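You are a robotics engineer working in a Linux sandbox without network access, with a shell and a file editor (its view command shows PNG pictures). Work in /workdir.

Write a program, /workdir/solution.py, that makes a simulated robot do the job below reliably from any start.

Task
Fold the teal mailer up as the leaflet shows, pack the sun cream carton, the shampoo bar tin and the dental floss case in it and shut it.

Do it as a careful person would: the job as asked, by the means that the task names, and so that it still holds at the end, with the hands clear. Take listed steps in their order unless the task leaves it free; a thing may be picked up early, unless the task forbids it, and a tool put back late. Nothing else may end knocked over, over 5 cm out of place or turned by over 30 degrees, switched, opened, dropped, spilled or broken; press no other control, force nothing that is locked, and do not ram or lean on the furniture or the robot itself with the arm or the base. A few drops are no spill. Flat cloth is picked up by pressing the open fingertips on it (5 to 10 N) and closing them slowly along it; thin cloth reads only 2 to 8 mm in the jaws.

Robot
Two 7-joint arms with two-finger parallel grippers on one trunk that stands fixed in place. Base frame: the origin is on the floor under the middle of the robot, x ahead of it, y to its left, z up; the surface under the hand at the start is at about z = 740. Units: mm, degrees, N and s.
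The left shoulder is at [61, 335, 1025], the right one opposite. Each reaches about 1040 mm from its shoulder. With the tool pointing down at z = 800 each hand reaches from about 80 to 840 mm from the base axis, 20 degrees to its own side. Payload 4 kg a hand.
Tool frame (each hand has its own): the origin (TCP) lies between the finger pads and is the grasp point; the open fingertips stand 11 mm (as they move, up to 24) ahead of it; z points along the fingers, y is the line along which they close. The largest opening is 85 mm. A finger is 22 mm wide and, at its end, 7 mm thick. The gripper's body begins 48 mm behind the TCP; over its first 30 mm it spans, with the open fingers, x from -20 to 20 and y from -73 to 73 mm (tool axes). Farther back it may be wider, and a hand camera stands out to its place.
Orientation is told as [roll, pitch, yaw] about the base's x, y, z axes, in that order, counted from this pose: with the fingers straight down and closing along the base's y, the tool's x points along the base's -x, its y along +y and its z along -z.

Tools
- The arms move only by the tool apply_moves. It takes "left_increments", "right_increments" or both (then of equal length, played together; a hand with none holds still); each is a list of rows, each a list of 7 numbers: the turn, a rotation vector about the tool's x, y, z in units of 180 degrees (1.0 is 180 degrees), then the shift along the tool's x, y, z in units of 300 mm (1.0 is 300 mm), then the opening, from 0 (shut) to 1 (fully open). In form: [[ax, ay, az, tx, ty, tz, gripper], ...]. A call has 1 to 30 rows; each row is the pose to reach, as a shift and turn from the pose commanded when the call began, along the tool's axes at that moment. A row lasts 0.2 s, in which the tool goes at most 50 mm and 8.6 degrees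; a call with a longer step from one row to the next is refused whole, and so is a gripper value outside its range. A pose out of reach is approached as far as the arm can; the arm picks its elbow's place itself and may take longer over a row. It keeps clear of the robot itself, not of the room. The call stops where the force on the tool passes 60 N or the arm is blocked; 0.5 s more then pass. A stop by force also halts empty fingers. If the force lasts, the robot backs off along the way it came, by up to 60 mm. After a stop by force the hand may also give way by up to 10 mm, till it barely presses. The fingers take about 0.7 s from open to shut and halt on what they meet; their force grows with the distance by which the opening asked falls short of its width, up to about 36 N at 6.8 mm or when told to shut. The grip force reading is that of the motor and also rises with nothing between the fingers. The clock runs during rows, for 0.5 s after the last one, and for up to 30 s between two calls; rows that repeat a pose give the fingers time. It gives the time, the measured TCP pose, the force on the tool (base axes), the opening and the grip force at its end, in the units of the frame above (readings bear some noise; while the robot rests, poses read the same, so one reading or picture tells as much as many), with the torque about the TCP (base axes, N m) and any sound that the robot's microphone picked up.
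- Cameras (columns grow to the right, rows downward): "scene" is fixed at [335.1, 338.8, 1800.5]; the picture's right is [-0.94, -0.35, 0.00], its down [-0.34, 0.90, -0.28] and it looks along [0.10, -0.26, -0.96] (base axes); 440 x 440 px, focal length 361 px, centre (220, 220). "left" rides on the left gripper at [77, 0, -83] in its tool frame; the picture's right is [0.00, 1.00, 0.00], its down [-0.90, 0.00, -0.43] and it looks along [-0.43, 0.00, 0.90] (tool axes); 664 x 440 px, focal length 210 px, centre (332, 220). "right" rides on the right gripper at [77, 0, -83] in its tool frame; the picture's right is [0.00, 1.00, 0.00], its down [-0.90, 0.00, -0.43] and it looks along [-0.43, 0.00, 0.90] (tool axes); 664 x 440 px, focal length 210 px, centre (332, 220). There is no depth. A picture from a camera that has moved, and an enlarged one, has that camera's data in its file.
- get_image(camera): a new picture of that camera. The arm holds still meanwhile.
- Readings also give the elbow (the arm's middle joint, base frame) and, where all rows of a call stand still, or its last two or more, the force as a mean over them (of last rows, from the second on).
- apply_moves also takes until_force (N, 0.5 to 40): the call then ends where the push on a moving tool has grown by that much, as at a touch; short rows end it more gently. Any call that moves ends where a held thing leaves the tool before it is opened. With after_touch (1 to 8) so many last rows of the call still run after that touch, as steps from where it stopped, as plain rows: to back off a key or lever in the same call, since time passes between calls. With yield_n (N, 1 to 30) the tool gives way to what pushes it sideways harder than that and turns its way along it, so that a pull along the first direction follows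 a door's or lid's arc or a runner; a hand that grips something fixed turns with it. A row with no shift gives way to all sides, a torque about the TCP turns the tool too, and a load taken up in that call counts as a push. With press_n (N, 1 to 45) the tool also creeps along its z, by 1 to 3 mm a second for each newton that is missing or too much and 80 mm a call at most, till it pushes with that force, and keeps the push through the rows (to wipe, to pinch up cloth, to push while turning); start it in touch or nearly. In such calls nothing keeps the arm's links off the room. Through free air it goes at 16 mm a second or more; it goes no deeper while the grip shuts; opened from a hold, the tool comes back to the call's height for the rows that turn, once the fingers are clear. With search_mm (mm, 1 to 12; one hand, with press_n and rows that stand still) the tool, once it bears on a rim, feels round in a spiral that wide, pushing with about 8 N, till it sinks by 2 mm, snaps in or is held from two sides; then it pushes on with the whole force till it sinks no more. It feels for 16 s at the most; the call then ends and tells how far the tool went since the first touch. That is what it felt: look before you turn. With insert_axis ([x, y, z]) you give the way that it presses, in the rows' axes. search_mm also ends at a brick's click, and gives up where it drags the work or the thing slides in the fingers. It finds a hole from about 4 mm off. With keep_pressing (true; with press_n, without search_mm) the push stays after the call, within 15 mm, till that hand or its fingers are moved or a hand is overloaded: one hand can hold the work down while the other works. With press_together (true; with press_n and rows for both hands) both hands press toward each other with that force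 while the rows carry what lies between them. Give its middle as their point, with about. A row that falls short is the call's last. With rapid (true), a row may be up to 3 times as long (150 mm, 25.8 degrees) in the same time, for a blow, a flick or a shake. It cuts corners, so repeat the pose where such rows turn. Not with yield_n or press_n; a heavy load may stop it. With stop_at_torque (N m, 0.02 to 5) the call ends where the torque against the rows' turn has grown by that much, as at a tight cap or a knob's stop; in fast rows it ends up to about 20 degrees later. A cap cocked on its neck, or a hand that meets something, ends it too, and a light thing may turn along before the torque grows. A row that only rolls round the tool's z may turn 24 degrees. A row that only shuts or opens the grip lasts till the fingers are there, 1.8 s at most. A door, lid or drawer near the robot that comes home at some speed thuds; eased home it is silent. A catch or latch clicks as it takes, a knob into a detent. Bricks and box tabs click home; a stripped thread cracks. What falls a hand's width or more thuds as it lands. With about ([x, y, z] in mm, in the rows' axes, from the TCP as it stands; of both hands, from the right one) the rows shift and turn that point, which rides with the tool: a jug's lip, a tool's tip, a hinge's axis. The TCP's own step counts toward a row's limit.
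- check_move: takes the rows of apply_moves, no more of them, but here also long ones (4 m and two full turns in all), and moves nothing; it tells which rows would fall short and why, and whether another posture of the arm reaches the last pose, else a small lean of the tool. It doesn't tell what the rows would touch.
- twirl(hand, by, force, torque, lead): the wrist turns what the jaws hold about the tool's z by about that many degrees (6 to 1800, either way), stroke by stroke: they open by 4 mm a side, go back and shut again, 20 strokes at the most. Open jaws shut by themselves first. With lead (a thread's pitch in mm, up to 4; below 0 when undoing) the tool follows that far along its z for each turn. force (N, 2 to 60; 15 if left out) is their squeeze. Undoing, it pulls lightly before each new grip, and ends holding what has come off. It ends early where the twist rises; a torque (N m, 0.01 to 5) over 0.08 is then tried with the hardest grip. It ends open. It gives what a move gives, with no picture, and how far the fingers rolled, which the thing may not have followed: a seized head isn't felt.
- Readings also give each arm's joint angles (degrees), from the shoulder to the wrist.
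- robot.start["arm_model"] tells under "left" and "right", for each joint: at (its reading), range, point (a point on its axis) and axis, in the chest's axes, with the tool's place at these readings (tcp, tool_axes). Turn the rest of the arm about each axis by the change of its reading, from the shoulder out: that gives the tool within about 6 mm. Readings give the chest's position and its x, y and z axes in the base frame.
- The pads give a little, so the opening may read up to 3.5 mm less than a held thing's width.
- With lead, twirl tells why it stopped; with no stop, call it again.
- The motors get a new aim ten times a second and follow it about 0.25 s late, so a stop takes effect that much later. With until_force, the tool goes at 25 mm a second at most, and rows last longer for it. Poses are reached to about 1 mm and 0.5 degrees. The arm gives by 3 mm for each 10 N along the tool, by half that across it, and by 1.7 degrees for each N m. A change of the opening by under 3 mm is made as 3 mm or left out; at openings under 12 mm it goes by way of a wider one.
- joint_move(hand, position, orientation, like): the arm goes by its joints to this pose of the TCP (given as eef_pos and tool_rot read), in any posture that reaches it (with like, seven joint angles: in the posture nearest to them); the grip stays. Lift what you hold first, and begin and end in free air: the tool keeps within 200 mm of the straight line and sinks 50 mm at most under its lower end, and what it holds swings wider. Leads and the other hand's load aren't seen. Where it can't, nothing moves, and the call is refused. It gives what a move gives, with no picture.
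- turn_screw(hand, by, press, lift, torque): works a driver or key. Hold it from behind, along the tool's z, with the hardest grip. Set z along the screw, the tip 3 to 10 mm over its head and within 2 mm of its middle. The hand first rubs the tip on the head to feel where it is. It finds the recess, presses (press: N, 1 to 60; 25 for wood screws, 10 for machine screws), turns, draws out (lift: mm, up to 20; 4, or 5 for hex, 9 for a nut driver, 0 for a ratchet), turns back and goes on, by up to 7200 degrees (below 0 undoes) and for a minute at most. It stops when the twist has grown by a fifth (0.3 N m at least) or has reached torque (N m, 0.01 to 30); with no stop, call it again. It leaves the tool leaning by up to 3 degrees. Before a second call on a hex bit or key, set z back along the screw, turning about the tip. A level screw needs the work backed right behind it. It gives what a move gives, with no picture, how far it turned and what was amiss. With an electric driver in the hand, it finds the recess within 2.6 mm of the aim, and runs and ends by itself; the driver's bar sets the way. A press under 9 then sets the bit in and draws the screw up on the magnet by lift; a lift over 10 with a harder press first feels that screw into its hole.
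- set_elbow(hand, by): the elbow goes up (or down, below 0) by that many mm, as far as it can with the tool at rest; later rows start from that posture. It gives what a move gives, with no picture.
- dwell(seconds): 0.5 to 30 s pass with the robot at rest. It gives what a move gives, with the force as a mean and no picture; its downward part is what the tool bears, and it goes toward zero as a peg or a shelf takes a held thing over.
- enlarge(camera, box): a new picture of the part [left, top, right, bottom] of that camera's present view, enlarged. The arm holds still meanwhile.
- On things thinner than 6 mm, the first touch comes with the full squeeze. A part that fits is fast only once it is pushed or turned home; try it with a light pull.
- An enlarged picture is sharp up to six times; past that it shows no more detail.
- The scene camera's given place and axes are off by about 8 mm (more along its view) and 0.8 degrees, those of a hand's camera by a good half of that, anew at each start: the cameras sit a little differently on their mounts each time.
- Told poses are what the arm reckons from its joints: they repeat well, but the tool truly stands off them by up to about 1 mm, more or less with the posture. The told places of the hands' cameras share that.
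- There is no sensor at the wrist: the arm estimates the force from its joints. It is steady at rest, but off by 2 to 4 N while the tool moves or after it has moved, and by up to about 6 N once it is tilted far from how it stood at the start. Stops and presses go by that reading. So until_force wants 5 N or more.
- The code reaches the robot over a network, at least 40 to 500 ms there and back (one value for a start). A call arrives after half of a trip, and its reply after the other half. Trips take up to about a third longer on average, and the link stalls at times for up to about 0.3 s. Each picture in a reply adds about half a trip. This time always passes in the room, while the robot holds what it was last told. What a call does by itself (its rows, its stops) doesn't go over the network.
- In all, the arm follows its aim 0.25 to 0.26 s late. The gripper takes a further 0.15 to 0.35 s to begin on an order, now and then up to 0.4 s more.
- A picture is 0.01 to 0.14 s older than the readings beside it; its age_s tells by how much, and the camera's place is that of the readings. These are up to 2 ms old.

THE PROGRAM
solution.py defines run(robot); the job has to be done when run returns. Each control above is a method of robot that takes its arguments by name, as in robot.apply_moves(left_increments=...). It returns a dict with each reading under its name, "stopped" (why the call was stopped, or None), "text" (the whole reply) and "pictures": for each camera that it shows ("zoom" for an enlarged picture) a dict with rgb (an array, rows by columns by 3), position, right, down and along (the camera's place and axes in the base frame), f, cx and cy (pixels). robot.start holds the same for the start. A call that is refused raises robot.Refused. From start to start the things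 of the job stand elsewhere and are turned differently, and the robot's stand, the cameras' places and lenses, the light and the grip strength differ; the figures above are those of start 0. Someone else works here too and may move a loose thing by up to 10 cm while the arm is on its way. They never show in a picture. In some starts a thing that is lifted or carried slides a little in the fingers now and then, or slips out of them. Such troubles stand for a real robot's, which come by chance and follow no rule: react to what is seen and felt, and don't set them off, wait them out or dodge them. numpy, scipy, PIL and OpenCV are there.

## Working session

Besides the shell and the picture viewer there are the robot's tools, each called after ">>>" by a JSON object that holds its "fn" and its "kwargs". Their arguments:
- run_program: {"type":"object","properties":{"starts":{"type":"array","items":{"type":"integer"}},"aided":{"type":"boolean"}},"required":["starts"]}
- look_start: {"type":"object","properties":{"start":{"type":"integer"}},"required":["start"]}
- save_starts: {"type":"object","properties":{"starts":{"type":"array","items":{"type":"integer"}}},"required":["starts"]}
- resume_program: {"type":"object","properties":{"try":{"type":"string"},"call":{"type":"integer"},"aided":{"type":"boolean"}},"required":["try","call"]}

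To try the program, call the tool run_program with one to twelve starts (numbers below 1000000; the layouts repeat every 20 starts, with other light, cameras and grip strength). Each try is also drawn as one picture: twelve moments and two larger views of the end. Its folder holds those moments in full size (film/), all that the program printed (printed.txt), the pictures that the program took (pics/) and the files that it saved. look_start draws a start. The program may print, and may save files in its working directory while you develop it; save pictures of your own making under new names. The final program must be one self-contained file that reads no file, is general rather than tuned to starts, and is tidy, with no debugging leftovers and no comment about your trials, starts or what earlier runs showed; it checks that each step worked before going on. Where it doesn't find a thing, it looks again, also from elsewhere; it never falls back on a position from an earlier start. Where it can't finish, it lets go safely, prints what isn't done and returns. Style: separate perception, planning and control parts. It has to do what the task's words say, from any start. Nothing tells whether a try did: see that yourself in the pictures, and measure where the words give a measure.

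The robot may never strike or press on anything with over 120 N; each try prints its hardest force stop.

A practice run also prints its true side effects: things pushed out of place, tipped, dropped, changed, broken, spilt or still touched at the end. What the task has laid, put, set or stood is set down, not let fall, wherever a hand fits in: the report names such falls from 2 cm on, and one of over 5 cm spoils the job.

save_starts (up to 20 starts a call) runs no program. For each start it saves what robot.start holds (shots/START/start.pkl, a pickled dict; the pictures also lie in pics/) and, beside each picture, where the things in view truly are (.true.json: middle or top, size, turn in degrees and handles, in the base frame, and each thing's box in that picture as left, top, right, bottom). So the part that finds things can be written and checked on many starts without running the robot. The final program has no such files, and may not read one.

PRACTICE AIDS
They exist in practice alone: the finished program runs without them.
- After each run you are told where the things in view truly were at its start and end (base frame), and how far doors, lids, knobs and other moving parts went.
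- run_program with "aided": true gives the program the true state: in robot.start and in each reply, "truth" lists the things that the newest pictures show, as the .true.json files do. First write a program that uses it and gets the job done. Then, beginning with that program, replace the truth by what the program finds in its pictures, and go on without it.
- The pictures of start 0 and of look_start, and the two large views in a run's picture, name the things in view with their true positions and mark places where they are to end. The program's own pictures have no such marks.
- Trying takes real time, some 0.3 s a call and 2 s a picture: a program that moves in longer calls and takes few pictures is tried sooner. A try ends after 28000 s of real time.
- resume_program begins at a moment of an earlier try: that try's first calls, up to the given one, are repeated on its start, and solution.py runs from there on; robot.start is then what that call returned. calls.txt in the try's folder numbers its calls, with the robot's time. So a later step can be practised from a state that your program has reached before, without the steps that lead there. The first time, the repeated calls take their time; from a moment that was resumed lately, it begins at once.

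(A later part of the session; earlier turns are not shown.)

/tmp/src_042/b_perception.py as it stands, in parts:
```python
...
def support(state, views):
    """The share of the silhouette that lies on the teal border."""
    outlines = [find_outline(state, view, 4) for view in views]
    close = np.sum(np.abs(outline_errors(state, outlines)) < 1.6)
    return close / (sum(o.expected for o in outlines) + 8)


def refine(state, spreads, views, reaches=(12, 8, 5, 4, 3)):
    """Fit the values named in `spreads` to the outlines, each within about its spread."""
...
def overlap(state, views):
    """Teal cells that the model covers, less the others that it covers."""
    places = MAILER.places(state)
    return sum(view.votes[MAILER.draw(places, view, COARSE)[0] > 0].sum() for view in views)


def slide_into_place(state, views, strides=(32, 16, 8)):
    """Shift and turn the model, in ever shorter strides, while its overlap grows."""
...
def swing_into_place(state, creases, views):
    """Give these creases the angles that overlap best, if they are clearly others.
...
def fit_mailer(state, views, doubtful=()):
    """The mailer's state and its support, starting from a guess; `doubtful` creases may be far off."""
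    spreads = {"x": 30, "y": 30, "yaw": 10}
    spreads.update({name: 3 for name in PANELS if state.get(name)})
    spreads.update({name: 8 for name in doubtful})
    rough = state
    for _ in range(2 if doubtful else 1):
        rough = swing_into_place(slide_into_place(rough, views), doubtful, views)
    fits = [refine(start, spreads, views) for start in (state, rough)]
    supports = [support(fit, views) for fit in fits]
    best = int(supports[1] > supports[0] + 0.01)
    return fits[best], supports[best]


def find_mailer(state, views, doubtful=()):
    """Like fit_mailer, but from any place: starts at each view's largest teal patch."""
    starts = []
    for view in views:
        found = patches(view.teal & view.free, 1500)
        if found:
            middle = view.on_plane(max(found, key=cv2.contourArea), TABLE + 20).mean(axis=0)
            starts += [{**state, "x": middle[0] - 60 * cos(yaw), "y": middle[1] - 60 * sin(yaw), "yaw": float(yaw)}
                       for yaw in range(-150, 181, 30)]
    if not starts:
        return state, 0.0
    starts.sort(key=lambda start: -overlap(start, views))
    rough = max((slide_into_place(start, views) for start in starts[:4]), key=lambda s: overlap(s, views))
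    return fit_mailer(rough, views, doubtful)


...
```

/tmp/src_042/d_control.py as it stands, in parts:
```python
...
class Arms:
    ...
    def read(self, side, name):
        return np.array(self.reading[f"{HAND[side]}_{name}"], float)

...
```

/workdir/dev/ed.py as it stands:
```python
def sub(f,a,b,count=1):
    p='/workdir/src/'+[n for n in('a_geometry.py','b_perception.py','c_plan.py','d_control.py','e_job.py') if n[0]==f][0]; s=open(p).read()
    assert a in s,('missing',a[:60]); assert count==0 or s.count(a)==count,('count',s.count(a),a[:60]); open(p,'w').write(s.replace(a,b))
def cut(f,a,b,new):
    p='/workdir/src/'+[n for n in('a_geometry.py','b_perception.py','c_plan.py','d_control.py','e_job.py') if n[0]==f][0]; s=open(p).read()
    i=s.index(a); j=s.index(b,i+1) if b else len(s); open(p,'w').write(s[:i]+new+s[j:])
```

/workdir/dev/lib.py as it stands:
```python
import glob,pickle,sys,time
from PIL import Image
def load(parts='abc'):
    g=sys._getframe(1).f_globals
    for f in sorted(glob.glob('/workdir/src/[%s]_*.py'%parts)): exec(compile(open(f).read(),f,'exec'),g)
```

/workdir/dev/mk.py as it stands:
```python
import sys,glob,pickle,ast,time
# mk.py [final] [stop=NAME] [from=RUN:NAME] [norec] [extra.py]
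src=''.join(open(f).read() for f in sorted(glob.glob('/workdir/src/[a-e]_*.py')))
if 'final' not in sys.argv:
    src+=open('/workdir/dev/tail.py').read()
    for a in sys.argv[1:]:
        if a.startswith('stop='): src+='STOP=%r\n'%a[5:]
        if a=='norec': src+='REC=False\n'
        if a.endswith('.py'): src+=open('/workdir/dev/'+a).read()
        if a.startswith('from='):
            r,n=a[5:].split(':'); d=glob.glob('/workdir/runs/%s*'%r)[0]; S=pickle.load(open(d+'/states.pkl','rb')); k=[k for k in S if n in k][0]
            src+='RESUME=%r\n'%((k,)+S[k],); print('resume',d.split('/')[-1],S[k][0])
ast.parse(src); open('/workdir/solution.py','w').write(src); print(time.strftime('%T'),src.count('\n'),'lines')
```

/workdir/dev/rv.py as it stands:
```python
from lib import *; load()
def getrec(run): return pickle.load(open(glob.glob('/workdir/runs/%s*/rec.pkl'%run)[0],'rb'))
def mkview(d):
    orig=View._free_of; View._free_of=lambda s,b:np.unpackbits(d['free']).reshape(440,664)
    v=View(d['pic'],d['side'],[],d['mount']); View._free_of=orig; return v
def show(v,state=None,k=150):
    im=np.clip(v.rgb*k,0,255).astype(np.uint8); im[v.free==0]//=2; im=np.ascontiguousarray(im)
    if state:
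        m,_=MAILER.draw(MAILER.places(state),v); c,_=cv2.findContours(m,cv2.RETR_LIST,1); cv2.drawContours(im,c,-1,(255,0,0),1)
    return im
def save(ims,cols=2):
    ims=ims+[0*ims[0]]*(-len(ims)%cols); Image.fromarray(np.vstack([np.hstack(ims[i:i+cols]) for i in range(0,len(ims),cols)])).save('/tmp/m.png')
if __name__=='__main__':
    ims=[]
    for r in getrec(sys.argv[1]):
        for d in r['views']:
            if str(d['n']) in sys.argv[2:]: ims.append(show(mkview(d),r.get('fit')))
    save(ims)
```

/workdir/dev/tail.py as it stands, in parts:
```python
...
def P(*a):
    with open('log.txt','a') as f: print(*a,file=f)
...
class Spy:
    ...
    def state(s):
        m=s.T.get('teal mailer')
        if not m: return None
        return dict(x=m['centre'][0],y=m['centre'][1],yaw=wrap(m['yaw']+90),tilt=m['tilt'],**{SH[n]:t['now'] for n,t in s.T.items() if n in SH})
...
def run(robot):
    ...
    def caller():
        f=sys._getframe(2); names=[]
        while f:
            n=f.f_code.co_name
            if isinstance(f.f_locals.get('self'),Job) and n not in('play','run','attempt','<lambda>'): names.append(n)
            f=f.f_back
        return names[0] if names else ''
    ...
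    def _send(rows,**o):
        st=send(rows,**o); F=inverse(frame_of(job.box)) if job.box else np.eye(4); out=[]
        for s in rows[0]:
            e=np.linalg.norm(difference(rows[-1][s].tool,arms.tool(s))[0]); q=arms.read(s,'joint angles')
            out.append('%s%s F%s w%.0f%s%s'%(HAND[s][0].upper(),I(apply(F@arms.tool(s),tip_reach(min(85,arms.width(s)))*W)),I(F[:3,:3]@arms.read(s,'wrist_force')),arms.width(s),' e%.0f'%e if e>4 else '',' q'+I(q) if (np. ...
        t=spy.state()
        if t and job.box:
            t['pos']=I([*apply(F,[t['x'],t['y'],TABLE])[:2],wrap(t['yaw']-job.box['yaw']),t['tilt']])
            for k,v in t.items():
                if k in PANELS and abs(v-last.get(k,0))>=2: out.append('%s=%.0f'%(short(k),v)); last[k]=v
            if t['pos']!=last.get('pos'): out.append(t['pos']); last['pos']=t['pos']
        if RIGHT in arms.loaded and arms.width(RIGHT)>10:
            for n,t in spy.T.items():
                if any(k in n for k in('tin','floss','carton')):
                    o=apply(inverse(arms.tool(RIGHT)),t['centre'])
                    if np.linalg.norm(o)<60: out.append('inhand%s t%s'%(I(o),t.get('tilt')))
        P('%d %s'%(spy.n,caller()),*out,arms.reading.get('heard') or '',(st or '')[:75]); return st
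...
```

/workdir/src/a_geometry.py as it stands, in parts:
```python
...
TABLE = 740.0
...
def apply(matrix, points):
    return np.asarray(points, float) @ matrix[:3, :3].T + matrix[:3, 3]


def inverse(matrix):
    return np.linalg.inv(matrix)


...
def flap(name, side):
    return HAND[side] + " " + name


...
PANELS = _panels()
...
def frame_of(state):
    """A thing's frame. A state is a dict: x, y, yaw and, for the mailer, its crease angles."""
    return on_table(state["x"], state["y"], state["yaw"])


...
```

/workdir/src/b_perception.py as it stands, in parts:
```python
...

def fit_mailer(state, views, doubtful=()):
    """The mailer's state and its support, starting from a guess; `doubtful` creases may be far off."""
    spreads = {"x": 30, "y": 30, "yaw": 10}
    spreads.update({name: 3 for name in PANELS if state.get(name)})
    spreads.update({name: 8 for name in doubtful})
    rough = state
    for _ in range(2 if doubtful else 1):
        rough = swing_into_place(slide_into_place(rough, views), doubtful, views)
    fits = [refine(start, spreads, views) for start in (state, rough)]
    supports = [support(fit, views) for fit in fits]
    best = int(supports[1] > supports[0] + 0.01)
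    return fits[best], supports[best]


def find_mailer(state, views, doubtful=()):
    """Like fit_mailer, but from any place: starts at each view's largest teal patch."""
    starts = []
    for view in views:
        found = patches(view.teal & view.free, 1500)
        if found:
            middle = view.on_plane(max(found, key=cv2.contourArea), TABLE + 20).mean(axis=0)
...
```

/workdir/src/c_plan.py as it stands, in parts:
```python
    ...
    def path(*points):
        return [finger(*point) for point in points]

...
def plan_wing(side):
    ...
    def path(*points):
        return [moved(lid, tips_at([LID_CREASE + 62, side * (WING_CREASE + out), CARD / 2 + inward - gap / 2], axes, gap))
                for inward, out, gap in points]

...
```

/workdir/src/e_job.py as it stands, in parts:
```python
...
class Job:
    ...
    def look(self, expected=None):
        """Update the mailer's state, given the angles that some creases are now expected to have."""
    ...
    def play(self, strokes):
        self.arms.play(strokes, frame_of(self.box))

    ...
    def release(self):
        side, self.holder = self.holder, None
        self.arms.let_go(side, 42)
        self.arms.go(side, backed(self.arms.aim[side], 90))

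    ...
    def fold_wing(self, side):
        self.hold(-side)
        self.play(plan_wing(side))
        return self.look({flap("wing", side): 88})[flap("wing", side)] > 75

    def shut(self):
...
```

View /tmp/m.png

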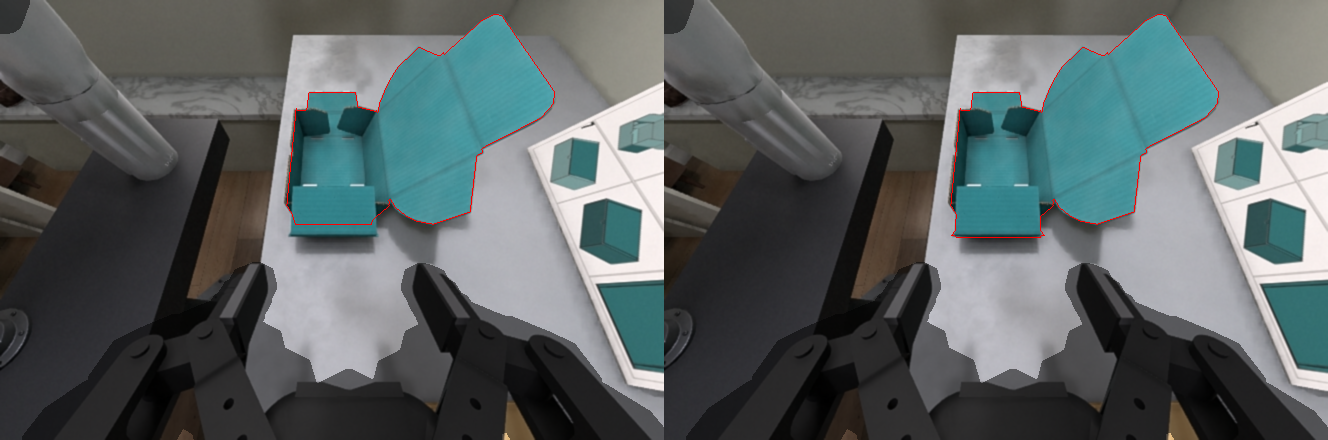

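```bash
cd /workdir/dev; cat > ev3.py <<'EOF'
from rv import *
import multiprocessing as mp, time, os
def one(run):
    out=[]
    try: R=pickle.load(open(run+'/rec.pkl','rb'))
    except Exception: return out
    for r in R:
        if r['tag'] in('items','survey') or not r.get('truth') or 'x' not in r['guess']: continue
        V=[mkview(d) for d in r['views']]; t=r['truth']; t0=time.process_time()
        b,s=fit_mailer(r['guess'],V,r['doubtful']); e=apply(inverse(frame_of(t)),[b['x'],b['y'],TABLE])[:2]
        bad={k:(round(b.get(k,0)),round(t[k])) for k in r['doubtful'] if k in t and abs(b.get(k,0)-t[k])>(12 if 'top' not in k and 'inner' not in k else 40)}
        out.append((os.path.basename(run),r['views'][-1]['n'],round(s,2),e.round(1),bad,time.process_time()-t0,t['tilt']))
    return out
if __name__=='__main__':
    runs=[d for p in sys.argv[1:] for d in sorted(glob.glob('/workdir/runs/%s*'%p))]
    with mp.Pool(min(8,os.cpu_count())) as P: O=sum(P.map(one,runs),[])
    E=np.array([o[3] for o in O if o[2]>.45]); print(len(O),'looks; err mean',E.mean(0).round(2),'sd',E.std(0).round(2),'support mean %.3f'%np.mean([o[2] for o in O]),'time %.2f'%np.mean([o[5] for o in O]))
    for o in O:
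        if o[4] or np.abs(o[3]).max()>5.5 or o[2]<.55: print(*o[:5],'tilt',o[6])
EOF
nproc; export OMP_NUM_THREADS=1 OPENBLAS_NUM_THREADS=1; time python3 ev3.py 037 038 040 041 042 043 047 | cut -c1-200 | tee /tmp/ev_a.txt | tail -50
```

```text
2
037_start0 232 0.9 [-1.2 -0.4] {'left inner wall': (90, 45)} tilt 0
037_start7 68 0.76 [1.4 0.3] {'left front ear': (85, 67)} tilt 0
037_start7 158 0.84 [0.  0.1] {'left wall top': (-25, 31)} tilt 0
037_start7 164 0.9 [0.1 0.1] {'left wall top': (-41, 31), 'left inner wall': (65, -1)} tilt 0
037_start7 195 0.82 [0.4 0.4] {'left outer wall': (-16, 7), 'left wall top': (-32, 31), 'left inner wall': (87, 0)} tilt 0
037_start7 201 0.9 [0.2 0. ] {'left wall top': (-42, 31), 'left inner wall': (67, 0)} tilt 0
037_start7 232 0.83 [0.5 0. ] {'left outer wall': (-9, 7), 'left wall top': (-35, 31), 'left inner wall': (84, 0)} tilt 0
037_start7 238 0.9 [ 0.4 -0. ] {'left wall top': (-42, 31), 'left inner wall': (67, 0)} tilt 0
037_start7 269 0.82 [0.1 0.2] {'left outer wall': (-6, 12), 'left wall top': (-33, 31), 'left inner wall': (87, 0)} tilt 0
040_start2 160 0.13 [63.4 34.1] {'right outer wall': (88, 29), 'right inner wall': (16, 59), 'back': (-9, 70)} tilt 56
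040_start2 160 0.13 [63.4 34.1] {'right outer wall': (88, 29), 'right inner wall': (16, 59), 'back': (-9, 70)} tilt 56
040_start2 172 0.08 [78.6 51.2] {'right outer wall': (100, 29), 'right inner wall': (-1, 59), 'back': (-23, 70), 'lid': (95, -19)} tilt 56
040_start2 176 0.07 [84.4 73.5] {'right outer wall': (74, 29), 'right inner wall': (12, 59)} tilt 56
040_start2 176 0.07 [84.4 73.5] {'right outer wall': (74, 29), 'right inner wall': (12, 59)} tilt 56
040_start2 188 0.08 [102.1  66. ] {'right outer wall': (78, 29), 'right inner wall': (-1, 59), 'back': (-31, 70), 'lid': (101, -19)} tilt 56
040_start2 192 0.06 [71.3 80.4] {'right outer wall': (56, 29)} tilt 56
040_start2 192 0.06 [71.3 80.4] {'right outer wall': (56, 29)} tilt 56
040_start2 204 0.06 [111.8  45.2] {'right outer wall': (73, 29), 'right inner wall': (5, 59), 'back': (-28, 70), 'lid': (99, -19)} tilt 56
041_start2 165 0.94 [ 1.  -0.1] {'left outer wall': (38, 86)} tilt 0
041_start2 183 0.77 [ 1.4 -0.5] {'left wall top': (114, 56), 'left inner wall': (92, 43)} tilt 0
042_start11 144 0.93 [ 0.2 -0.4] {'left outer wall': (37, 85)} tilt 0
042_start12 144 0.83 [-0.8 -0.2] {'left outer wall': (38, 86)} tilt 0
042_start13 144 0.88 [0.3 0.4] {'left outer wall': (38, 86)} tilt 0
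042_start14 146 0.93 [-0.8  2. ] {'left outer wall': (37, 85)} tilt 0
042_start15 144 0.88 [ 1.  -0.7] {'left outer wall': (37, 86)} tilt 0
042_start16 144 0.92 [-0.2 -0.8] {'left outer wall': (38, 86)} tilt 0
042_start17 144 0.94 [-0.2  1.9] {'left outer wall': (38, 86)} tilt 0
042_start18 143 0.92 [ 1.1 -1.2] {'left outer wall': (38, 86)} tilt 0
042_start9 144 0.91 [-0.2 -0.2] {'left outer wall': (38, 86)} tilt 0
043_start16 145 0.94 [-0.1 -1. ] {'left outer wall': (38, 86)} tilt 0
043_start20 145 0.86 [-0.3  0.5] {'left outer wall': (38, 86)} tilt 0
043_start21 143 0.85 [-0.3  0.2] {'left outer wall': (38, 86)} tilt 0
043_start22 143 0.94 [-1.1 -0.9] {'left outer wall': (38, 86)} tilt 0
043_start23 144 0.92 [-0.2 -1. ] {'left outer wall': (38, 86)} tilt 0
043_start24 143 0.92 [-0.9 -1.6] {'left outer wall': (38, 86)} tilt 0
043_start24 252 0.71 [-0.5 -5.6] {} tilt 0
043_start25 183 0.94 [0.3 0.5] {'left outer wall': (38, 85)} tilt 0
043_start27 145 0.93 [-0.6 -0.8] {'left outer wall': (39, 86)} tilt 0
043_start28 161 0.82 [-0.1 -0.4] {'left outer wall': (39, 86)} tilt 0
043_start29 144 0.94 [ 0.3 -0.5] {'left outer wall': (38, 85)} tilt 0
047_start30 144 0.9 [-0.9 -0.4] {'left outer wall': (38, 85)} tilt 0
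047_start31 143 0.84 [-0.3  0.2] {'left outer wall': (37, 86)} tilt 0
047_start32 144 0.88 [ 0.6 -0.6] {'left outer wall': (38, 85)} tilt 0
047_start33 154 0.96 [-1.9 -0.4] {'left outer wall': (39, 85)} tilt 0
047_start34 145 0.9 [ 0.5 -0.1] {'left outer wall': (38, 86)} tilt 0
047_start35 144 0.89 [-0.9  0.2] {'left outer wall': (39, 86)} tilt 0
047_start36 144 0.94 [ 0.5 -1.4] {'left outer wall': (38, 86)} tilt 0
047_start37 144 0.92 [-0.2 -0.4] {'left outer wall': (38, 86)} tilt 0
047_start38 174 0.84 [-0.5 -0.6] {'right outer wall': (95, 51), 'right wall top': (91, 42)} tilt 0
047_start39 144 0.91 [-0.2 -1.1] {'left outer wall': (38, 86)} tilt 0
real	1m13.396s
user	2m10.333s
sys	0m2.066s
```

```bash
cd /workdir/dev; cat > /tmp/e.py <<'EOF'
from ed import *
cut('b','    rough = state\n    for _ in range(2 if','def find_mailer','''    fit = refine(state, spreads, views)
    share = support(fit, views)
    for begin in (lambda: fit, lambda: slide_into_place(state, views), lambda: slide_into_place(rough, views)):
        rough = swing_into_place(begin(), doubtful, views)
        other = refine(rough, spreads, views)
        if support(other, views) > share + 0.01:
            fit, share = other, support(other, views)
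    return fit, share


''')
EOF
PYTHONPATH=. python3 /tmp/e.py; head -1 /tmp/ev_a.txt; export OMP_NUM_THREADS=1 OPENBLAS_NUM_THREADS=1; python3 ev3.py 037 038 040 041 042 043 047 | cut -c1-200 > /tmp/ev_b.txt; diff <(grep -v "040_start2\|outer wall': (3., 8.)" /tmp/ev_a.txt) <(grep -v "040_start2\|outer wall': (3., 8.)" /tmp/ev_b.txt)
```

```text
1077 looks; err mean [ 0.67 -0.54] sd [1.33 1.08] support mean 0.886 time 0.10
1,3c1,2
< 1077 looks; err mean [ 0.67 -0.54] sd [1.33 1.08] support mean 0.886 time 0.10
< 037_start0 158 0.87 [-1.2 -0.3] {'left wall top': (-34, 27), 'left inner wall': (64, -1)} tilt 0
< 037_start0 164 0.92 [-0.9  0.4] {'left wall top': (-42, 27), 'left inner wall': (63, -1)} tilt 0
---
> 1077 looks; err mean [ 0.65 -0.54] sd [1.32 1.08] support mean 0.889 time 0.19
> 037_start0 158 0.9 [-1.  -0.3] {'left wall top': (-34, 27), 'left inner wall': (64, -1)} tilt 0
7c6
< 037_start7 68 0.76 [1.4 0.3] {'left front ear': (85, 67)} tilt 0
---
> 037_start7 68 0.79 [1.  0.4] {'left front ear': (85, 67)} tilt 0
9,10c8
< 037_start7 164 0.9 [0.1 0.1] {'left wall top': (-41, 31), 'left inner wall': (65, -1)} tilt 0
< 037_start7 195 0.82 [0.4 0.4] {'left outer wall': (-16, 7), 'left wall top': (-32, 31), 'left inner wall': (87, 0)} tilt 0
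---
> 037_start7 195 0.82 [0.4 0.3] {'left outer wall': (-9, 7), 'left wall top': (-35, 31), 'left inner wall': (85, 0)} tilt 0
12c10
< 037_start7 232 0.83 [0.5 0. ] {'left outer wall': (-9, 7), 'left wall top': (-35, 31), 'left inner wall': (84, 0)} tilt 0
---
> 037_start7 232 0.83 [0.4 0.1] {'left outer wall': (-9, 7), 'left wall top': (-35, 31), 'left inner wall': (84, 0)} tilt 0
14c12
< 037_start7 269 0.82 [0.1 0.2] {'left outer wall': (-6, 12), 'left wall top': (-33, 31), 'left inner wall': (87, 0)} tilt 0
---
> 037_start7 269 0.82 [-0.1  0.2] {'left outer wall': (-6, 12), 'left wall top': (-33, 31), 'left inner wall': (87, 0)} tilt 0
16c14,17
< 043_start24 252 0.71 [-0.5 -5.6] {} tilt 0
---
> 042_start15 245 0.83 [-0.   1.5] {'right wing': (120, 97)} tilt 0
> 042_start15 258 0.8 [ 3.5 -1.7] {'left wing': (120, 90)} tilt 0
> 042_start17 244 0.77 [-1.   0.8] {'left wing': (42, 90)} tilt 0
> 043_start24 252 0.74 [-1.6 -4.4] {'left wing': (42, 89)} tilt 0
```

```bash
cd /workdir/dev; cat > t3.py <<'EOF'
from rv import *
ims=[]
for run,n in(('042_start15',258),('042_start17',244)):
    r=[r for r in getrec(run) if r['tag']!='items' and r['views'][-1]['n']==n][0]
    V=[mkview(d) for d in r['views']]; b,s=fit_mailer(r['guess'],V,r['doubtful']); o=r['fit']
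    print(run,round(s,2),round(support(o,V),2),round(overlap(b,V)),round(overlap(o,V)),{k:(round(o[k]),round(b[k]),round(r['truth'].get(k,0))) for k in ('lid','back','tuck','left wing','right wing') if k in o})
    ims+=[show(V[0],o)[:300,100:600],show(V[0],b)[:300,100:600]]
save(ims)
EOF
python3 t3.py
```

```text
042_start15 0.8 0.72 556 552 {'lid': (-25, -24, -21), 'back': (93, 92, 90), 'tuck': (55, 57, 58), 'left wing': (88, 120, 90), 'right wing': (95, 97, 97)}
042_start17 0.77 0.7 574 557 {'lid': (-21, -20, -19), 'back': (91, 90, 90), 'tuck': (57, 57, 57), 'left wing': (88, 42, 90), 'right wing': (90, 91, 89)}
```

View /tmp/m.png

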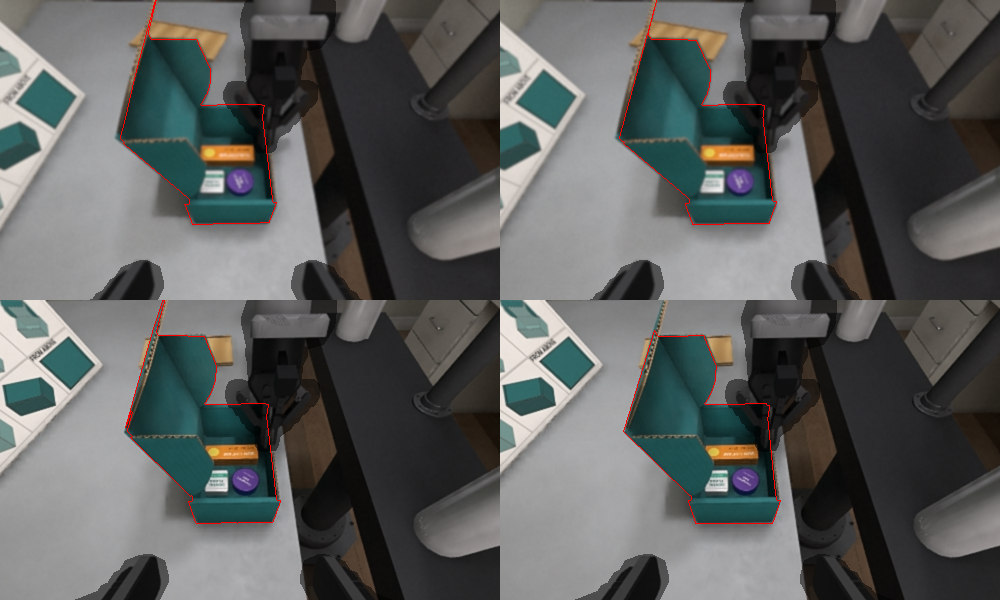

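```bash
cd /workdir/dev; cat > /tmp/e.py <<'EOF'
from ed import *
cut('b','def fit_mailer(','def find_mailer','''def fit_mailer(state, views, doubtful=()):
    """The mailer's state and its support, starting from a guess; `doubtful` creases may be far off."""
    spreads = {"x": 30, "y": 30, "yaw": 10}
    spreads.update({name: 3 for name in PANELS if state.get(name)})
    spreads.update({name: 8 for name in doubtful})
    near = refine(state, spreads, views)
    far = swing_into_place(slide_into_place(state, views), doubtful, views)
    starts = [swing_into_place(start, doubtful, views) for start in (near, slide_into_place(far, views))]
    fit = near
    for other in (refine(start, spreads, views) for start in starts):
        if support(other, views) > support(fit, views) + 0.01:
            fit = other
    for name in doubtful:   # a crease that the views do not show keeps its guessed angle
        guessed = {**fit, name: state.get(name, 0)}
        if abs(fit[name] - guessed[name]) > 15 and support(guessed, views) > support(fit, views) - 0.01:
            fit = guessed
    return fit, support(fit, views)


''')
sub('e','''        self.play(plan_wing(side))
        return self.look({flap("wing", side): 88})[flap("wing", side)] > 75''','''        self.play(plan_wing(side))
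        self.release()   # a wing's angle shows only from the other side
        return self.look({flap("wing", side): 88})[flap("wing", side)] > 75''')
EOF
PYTHONPATH=. python3 /tmp/e.py; export OMP_NUM_THREADS=1 OPENBLAS_NUM_THREADS=1; python3 ev3.py 037 038 040 041 042 043 047 | cut -c1-200 > /tmp/ev_b.txt;  grep -v "040_start2\|outer wall': (3., 8.)" /tmp/ev_b.txt
python3 - <<'EOF'
s=open('/workdir/dev/tail.py').read()
s=s.replace("""            if t['pos']!=last.get('pos')""","""            if caller() in('roll_wall',): out.append('bf%.1f/%.1f'%(t.get('back',0),t.get('front',0)))
            if t['pos']!=last.get('pos')""")
open('/workdir/dev/tail.py','w').write(s)
EOF
python3 mk.py "from=047_start38:lock the right" "stop=crease the left"
```

```text
1077 looks; err mean [ 0.65 -0.54] sd [1.32 1.08] support mean 0.889 time 0.16
037_start0 158 0.9 [-1.  -0.3] {'left wall top': (-34, 27), 'left inner wall': (64, -1)} tilt 0
037_start0 202 0.91 [-0.1 -0.4] {'left wall top': (-11, 55), 'left inner wall': (90, 26)} tilt 0
037_start0 204 0.91 [-0.5 -0.4] {'left wall top': (-5, 55), 'left inner wall': (84, 26)} tilt 0
037_start0 232 0.9 [-1.2 -0.4] {'left inner wall': (90, 45)} tilt 0
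037_start7 68 0.79 [1.  0.4] {'left front ear': (85, 67)} tilt 0
037_start7 158 0.84 [0.  0.1] {'left wall top': (-25, 31)} tilt 0
037_start7 195 0.82 [0.4 0.3] {'left outer wall': (-9, 7), 'left wall top': (-35, 31), 'left inner wall': (85, 0)} tilt 0
037_start7 201 0.9 [0.2 0. ] {'left wall top': (-42, 31), 'left inner wall': (67, 0)} tilt 0
037_start7 232 0.83 [0.4 0.1] {'left outer wall': (-9, 7), 'left wall top': (-35, 31), 'left inner wall': (84, 0)} tilt 0
037_start7 238 0.9 [ 0.4 -0. ] {'left wall top': (-42, 31), 'left inner wall': (67, 0)} tilt 0
037_start7 269 0.82 [-0.1  0.2] {'left outer wall': (-6, 12), 'left wall top': (-33, 31), 'left inner wall': (87, 0)} tilt 0
041_start2 183 0.82 [ 1.4 -0.5] {'left wall top': (2, 56), 'left inner wall': (92, 43)} tilt 0
042_start15 245 0.83 [-0.   1.5] {'right wing': (120, 97)} tilt 0
042_start17 244 0.77 [-1.   0.8] {'left wing': (42, 90)} tilt 0
043_start24 252 0.74 [-1.6 -4.4] {'left wing': (42, 89)} tilt 0
043_start25 128 0.91 [0.5 1.1] {'right inner wall': (1, 99)} tilt 0
047_start38 174 0.84 [-0.5 -0.6] {'right outer wall': (95, 51), 'right wall top': (91, 42)} tilt 0
resume 047_start38 99
09:13:53 1695 lines
```

```bash
cd /workdir/dev; cat > t2.py <<'EOF'
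from rv import *
for run,n in(('047_start38',174),('047_start38',138),('043_start25',128)):
    r=[r for r in getrec(run) if r['tag']!='items' and r['views'][-1]['n']==n][0]
    V=[mkview(d) for d in r['views']]; g=r['guess']; D=r['doubtful']; t={**r['fit'],**{k:r['truth'][k] for k in D}}
    def sh(nm,s): print(nm,[round(s[k]) for k in ['x','y','yaw']+D],round(overlap(s,V)),round(support(s,V),3))
    sh('true',t); spreads = {"x": 30, "y": 30, "yaw": 10}
    spreads.update({name: 3 for name in PANELS if g.get(name)}); spreads.update({name: 8 for name in D})
    near=refine(g,spreads,V); sh('near',near); s=swing_into_place(near,D,V); sh('swung',s); s=refine(s,spreads,V); sh('ref',s); s=swing_into_place(s,D,V); sh('swung',s); s=refine(s,spreads,V); sh('ref',s)
    s=swing_into_place(g,D,V); sh('swung g',s); s=refine(s,spreads,V); sh('ref',s)
EOF
python3 t2.py
```

```text
true [437, 297, 1, 51, 42, 65, 73] 4243 0.928
near [437, 297, 1, 95, 91, 90, 73] 4207 0.838
swung [437, 297, 1, 50, 91, 90, 73] 4260 0.779
ref [437, 297, 1, 52, 91, 89, 73] 4252 0.796
swung [437, 297, 1, 52, 91, 89, 73] 4252 0.796
ref [437, 297, 1, 52, 91, 89, 73] 4252 0.795
swung g [438, 296, 1, 60, 75, 120, 75] 4208 0.438
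ref [437, 297, 1, 53, 76, 125, 73] 4266 0.807
true [438, 296, 1, 51, 42, 59, 73] 4269 0.904
near [438, 296, 1, 85, 90, 90, 74] 4236 0.812
swung [438, 296, 1, 50, 90, 90, 74] 4272 0.776
ref [438, 296, 1, 52, 88, 89, 74] 4273 0.773
swung [438, 296, 1, 52, 100, 89, 74] 4285 0.801
ref [438, 296, 1, 51, 102, 89, 74] 4274 0.804
swung g [438, 301, 0, 50, 75, 75, 75] 4180 0.362
ref [438, 296, 1, 52, 63, 73, 73] 4272 0.901
true [442, 305, 0, 89, 74, 99] 4314 0.919
near [441, 305, 0, 40, 2, 1] 3777 0.75
swung [441, 305, 0, 100, 75, 75] 4323 0.857
ref [443, 305, 0, 90, 75, 75] 4321 0.915
swung [443, 305, 0, 100, 75, 75] 4336 0.861
ref [443, 305, 0, 90, 75, 75] 4321 0.905
swung g [441, 302, 0, 100, 45, 45] 2953 0.21
ref [442, 305, 0, 91, 42, 43] 4319 0.915
```

>>> {"fn": "resume_program", "kwargs": {"try": "047_start38", "call": 99, "aided": true}}

```text
start 38: the program ran to its end; ended at 270 s after 31 calls; force stops 0; side effects: none; picture: runs/048_start38/film.png
truly, at the start (base frame, mm): teal mailer middle [443.0, 238.0, 741.0], turned -85.0 degrees; sun cream carton middle [475.0, -141.0, 756.0], turned -86.0 degrees; teal mailer inside top [447.0, 238.0, 743.0], turned -85.0 degrees; shampoo bar tin middle [555.0, -128.0, 755.0], turned -97.0 degrees; dental floss case middle [640.0, -147.0, 754.0], turned -83.0 degrees; teal mailer back wall middle [546.0, 248.0, 741.0], turned to -0.0 degrees (shut 90.0, open 0.0); toiletry board middle [560.0, -140.0, 745.0], turned -89.0 degrees; teal mailer right back ear middle [557.0, 113.0, 741.0], turned to 0.0 degrees (shut 90.0, open 0.0); teal mailer right outer wall middle [457.0, 93.0, 741.0], turned to 0.0 degrees (shut 90.0, open 0.0); teal mailer front wall middle [341.0, 228.0, 741.0],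 turned to 0.0 degrees (shut 90.0, open 0.0); teal mailer lid middle [646.0, 257.0, 741.0], turned to 0.0 degrees (shut 90.0, open 0.0); teal mailer left back ear middle [531.0, 382.0, 741.0], turned to 0.0 degrees (shut 90.0, open 0.0); teal mailer left outer wall middle [429.0, 382.0, 741.0], turned to 0.0 degrees (shut 90.0, open 0.0); teal mailer right wall top middle [461.0, 54.0, 741.0], turned to 0.0 degrees (shut 90.0, open 0.0); teal mailer right lid wing middle [659.0, 133.0, 741.0], turned to 0.0 degrees (shut 90.0, open 0.0); teal mailer right front ear middle [355.0, 94.0, 741.0], turned to -0.0 degrees (shut 90.0, open 0.0)
truly, at the end (base frame, mm): teal mailer middle [439.0, 302.0, 741.0], turned -90.0 degrees; sun cream carton middle [475.0, -141.0, 756.0], turned -86.0 degrees; teal mailer inside top [443.0, 302.0, 743.0], turned -90.0 degrees; shampoo bar tin middle [555.0, -128.0, 755.0], turned -97.0 degrees; dental floss case middle [640.0, -147.0, 754.0], turned -83.0 degrees; teal mailer right lid wing middle [531.0, 177.0, 876.0], turned to 1.0 degrees (shut 90.0, open 0.0); teal mailer left lid wing middle [532.0, 426.0, 875.0], turned to 1.0 degrees (shut 90.0, open 0.0); teal mailer right wall top middle [439.0, 196.0, 815.0], turned to 87.4 degrees (shut 90.0, open 0.0); teal mailer left inner wall middle [440.0, 526.0, 743.0], turned to 0.8 degrees (shut 90.0, open 0.0); teal mailer right outer wall middle [439.0, 193.0, 778.0], turned to 89.6 degrees (shut 90.0, open 0.0); teal mailer left wall top middle [440.0, 486.0, 742.0], turned to 0.7 degrees (shut 90.0, open 0.0); teal mailer right inner wall middle [439.0, 200.0, 779.0], turned to 92.0 degrees (shut 90.0, open 0.0); teal mailer left back ear middle [477.0, 409.0, 777.0], turned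 to 85.2 degrees (shut 90.0, open 0.0); teal mailer right back ear middle [476.0, 196.0, 777.0], turned to 89.6 degrees (shut 90.0, open 0.0); teal mailer left front ear middle [404.0, 408.0, 776.0], turned to 87.5 degrees (shut 90.0, open 0.0); teal mailer left outer wall middle [439.0, 447.0, 742.0], turned to 0.1 degrees (shut 90.0, open 0.0)
truly, parts that move: teal mailer back wall turns from 90 (shut) to 0 (open) degrees: -0 at the start, -0.1 to 139.4 on the way, 88.7 at the end; teal mailer right back ear turns from 90 (shut) to 0 (open) degrees: 0 at the start, -0.8 to 162.8 on the way, 89.6 at the end; teal mailer right outer wall turns from 90 (shut) to 0 (open) degrees: 0 at the start, -0.1 to 90.3 on the way, 89.6 at the end; teal mailer front wall turns from 90 (shut) to 0 (open) degrees: 0 at the start, 0 to 141.7 on the way, 90.9 at the end; teal mailer lid turns from 90 (shut) to 0 (open) degrees: 0 at the start, -42.5 to 25.5 on the way, -20.8 at the end; teal mailer left back ear turns from 90 (shut) to 0 (open) degrees: 0 at the start, -7.1 to 162.6 on the way, 85.2 at the end; teal mailer left outer wall turns from 90 (shut) to 0 (open) degrees: 0 at the start, 0 to 7.8 on the way, 0.1 at the end; teal mailer right wall top turns from 90 (shut) to 0 (open) degrees: 0 at the start, 0 to 98.1 on the way, 87.4 at the end
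```

```bash
cd /workdir; ls; ls dev; ls runs | tail -20; wc -l src/*.py
```

```text
dev
pics
runs
shots
solution.py
src
start0
c1.py
e1.py
e10.py
e11.py
e12.py
e13.py
e14.py
e15.py
e16.py
e17.py
e18.py
e2.py
e3.py
e4.py
e5.py
e6.py
e7.py
e8.py
e9.py
ear1.py
ed.py
edge.py
ev.py
ev2.py
ev3.py
gortho.py
inj1.py
inj2.py
kin.py
kin2.py
lay.py
lg
lg.sh
lib.py
lv.py
mk.py
mk.sh
mock.py
mock2.py
model.py
mont.py
ortho.py
p1.py
p2.py
p3.py
pk1.py
q.txt
rs.py
rv.py
sm
st.py
st2.py
t1.py
t2.py
t3.py
tail.py
x1.py
xlib.py
z1.py
043_start23
043_start24
043_start25
043_start27
043_start28
043_start29
044_start25
045_start25
046_start25
047_start30
047_start31
047_start32
047_start33
047_start34
047_start35
047_start36
047_start37
047_start38
047_start39
048_start38
  188 src/a_geometry.py
  409 src/b_perception.py
  441 src/c_plan.py
  148 src/d_control.py
  403 src/e_job.py
 1589 total
```

```bash
cd /workdir/src; cat a_geometry.py
```

```text
"""Fold a flat roll-end mailer, pack three toiletries in it and shut it.

Units are mm, degrees and newtons; poses are 4x4 matrices. The mailer's frame lies on the
table under the middle of its floor panel: u points toward the lid, v to the left, w up.
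`side` is +1 for the left and -1 for the right, of the robot and of the mailer alike.

The parts are: geometry and models, perception, planning (hand paths), control, the job.
"""
import re
from collections import namedtuple
from functools import partial

import cv2
import numpy as np
from scipy.spatial import KDTree
from scipy.spatial.transform import Rotation

# ======================================================================================
# Geometry and models
# ======================================================================================

TABLE = 740.0
LEFT, RIGHT = 1, -1
HAND = {LEFT: "left", RIGHT: "right"}
U, V, W = np.eye(3)
TOOL_AT_REST = np.diag([-1.0, 1.0, -1.0])


def sin(degrees):
    return np.sin(np.radians(degrees))


def cos(degrees):
    return np.cos(np.radians(degrees))


def unit(vector):
    return np.asarray(vector, float) / np.linalg.norm(vector)


def pose(rotation=np.eye(3), position=(0, 0, 0)):
    matrix = np.eye(4)
    matrix[:3, :3], matrix[:3, 3] = rotation, position
    return matrix


def shift(*offset):
    return pose(position=offset)


def turn(axis, degrees, about=(0, 0, 0)):
    """Rotation about a unit axis through a point."""
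    x, y, z = axis
    cross = np.array([[0, -z, y], [z, 0, -x], [-y, x, 0]])
    rotation = np.eye(3) + sin(degrees) * cross + (1 - cos(degrees)) * cross @ cross
    return pose(rotation, about - rotation @ about)


def on_table(x, y, yaw):
    return shift(x, y, TABLE) @ turn(W, yaw)


def apply(matrix, points):
    return np.asarray(points, float) @ matrix[:3, :3].T + matrix[:3, 3]


def inverse(matrix):
    return np.linalg.inv(matrix)


def wrap(degrees, period=360.0):
    return (degrees + period / 2) % period - period / 2


# ---- The mailer: panels of 3 mm card, as they lie in the flat blank -------------------

CARD = 3.0
HALF_DEPTH = 66.5    # u of the front and back creases
HALF_WIDTH = 108.5   # v of the side creases
FRONT_EDGE = 139.3   # -u of the front wall's free edge
LID_CREASE = 138.7
TUCK_CREASE = 268.6
WING_CREASE = 97.3
SIDE_EDGE = 258.7    # v of the inner walls' free edges

Panel = namedtuple("Panel", "parent crease axis outline")


def flap(name, side):
    return HAND[side] + " " + name


def ears(side):
    return [flap("back ear", side), flap("front ear", side)]


def wall(side):
    return [flap("outer wall", side), flap("wall top", side), flap("inner wall", side)]


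def _panels():
    def both_sides(half):
        return half + [(u, -v) for u, v in reversed(half)]

    panels = {
        "floor": Panel(None, None, None, both_sides([(-HALF_DEPTH, HALF_WIDTH), (HALF_DEPTH, HALF_WIDTH)])),
        "front": Panel("floor", -HALF_DEPTH * U, V, both_sides([(-FRONT_EDGE, 105), (-HALF_DEPTH, 105)])),
        "back": Panel("floor", HALF_DEPTH * U, -V, both_sides([(HALF_DEPTH, 105), (LID_CREASE, 105)])),
        "lid": Panel("back", LID_CREASE * U, -V, both_sides([(LID_CREASE, 97.3), (TUCK_CREASE, 97.3)])),
        "tuck": Panel("lid", TUCK_CREASE * U, -V,
                      both_sides([(TUCK_CREASE, 92), (319, 92), (331, 83.5), (335.3, 72)])),
    }
    ear = [(71, 105), (137, 105), (133.5, 145), (120.5, 166.8), (71, 166.8)]
    flaps = {
        "back ear": ("back", 105, ear),
        "front ear": ("front", 105, [(-u, v) for u, v in ear]),
        "outer wall": ("floor", HALF_WIDTH, [(-69.5, HALF_WIDTH), (69.5, HALF_WIDTH), (69.5, 181.4), (-69.5, 181.4)]),
        "wall top": ("outer wall", 181.4, [(-63, 181.4), (63, 181.4), (63, 188.6), (-63, 188.6)]),
        "inner wall": ("wall top", 188.6, [(-63, 188.6), (63, 188.6), (60, SIDE_EDGE), (-60, SIDE_EDGE)]),
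        "wing": ("lid", WING_CREASE, [(141, WING_CREASE), (262.5, WING_CREASE), (239.3, 160.3), (197, 160.3),
                                      (177, 149), (162, 135), (148, 116)]),
    }
    for side in HAND:
        for name, (parent, crease, outline) in flaps.items():
            panels[flap(name, side)] = Panel(flap(parent, side) if parent in flaps else parent,
                                             side * crease * V, side * U, [(u, side * v) for u, v in outline])
    return panels


PANELS = _panels()


def folded(angles):
    """Where each panel goes, in the mailer's frame, with its creases bent by these angles."""
    places = {}
    for name, panel in PANELS.items():
        place = places.get(panel.parent, np.eye(4))
        if angles.get(name):
            place = place @ turn(panel.axis, angles[name], panel.crease + CARD / 2 * W)
        places[name] = place
    return places


def frame_of(state):
    """A thing's frame. A state is a dict: x, y, yaw and, for the mailer, its crease angles."""
    return on_table(state["x"], state["y"], state["yaw"])


def distance(one, other):
    """How far two states are apart, with a turn counted as the shift that it makes 100 mm out."""
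    return np.linalg.norm([one["x"] - other["x"], one["y"] - other["y"], 100 * np.radians(wrap(one["yaw"] - other["yaw"]))])


def frame_between(start, end, share):
    return on_table(*(start[name] + share * (end[name] - start[name]) for name in ("x", "y", "yaw")))


# ---- The robot ------------------------------------------------------------------------

OPEN = 85.0
HALF_FINGER = 11.0
WRIST = 310.0   # from the TCP back to the wrist
SHOULDER = {LEFT: (61, 335, 1025), RIGHT: (61, -335, 1025)}


def tip_reach(gap):
    """How far the fingertips stand ahead of the TCP at this opening."""
    return np.sqrt(57.15 ** 2 - (gap / 2 - 5.2) ** 2) - 32.9


def chain(joints, count=4):
    """Balls (x, y, z, radius) strung along a line of balls."""
    joints = np.array(joints, float)
    return np.vstack([np.linspace(a, b, count) for a, b in zip(joints, joints[1:])])


def gripper_balls(tool, gap):
    """Balls (x, y, z, radius) that cover a hand."""
    half, tip = gap / 2, tip_reach(gap)
    balls = [chain([(0, 0, -80, 36), (0, 0, -160, 47), (0, 0, -WRIST, 47)], 5),
             chain([(50, 0, -100, 18), (82, 0, -100, 18)], 2), chain([(58, -28, -155, 24), (58, 28, -155, 24)], 3)]
    for s in (1, -1):
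        balls.append(chain([(0, s * (half + 3.5), tip - 8, 11), (0, s * (half + 6), tip - 35, 12),
                            (0, s * (half + 22), tip - 50, 17), (0, s * (56 + gap / 7), -65 - gap / 3.2, 17)]))
        balls.append(chain([(0, s * (half + 6), tip - 40, 17), (0, s * 13, -62, 18)]))
    balls = np.vstack(balls)
    balls[:, :3] = apply(tool, balls[:, :3])
    return balls
```

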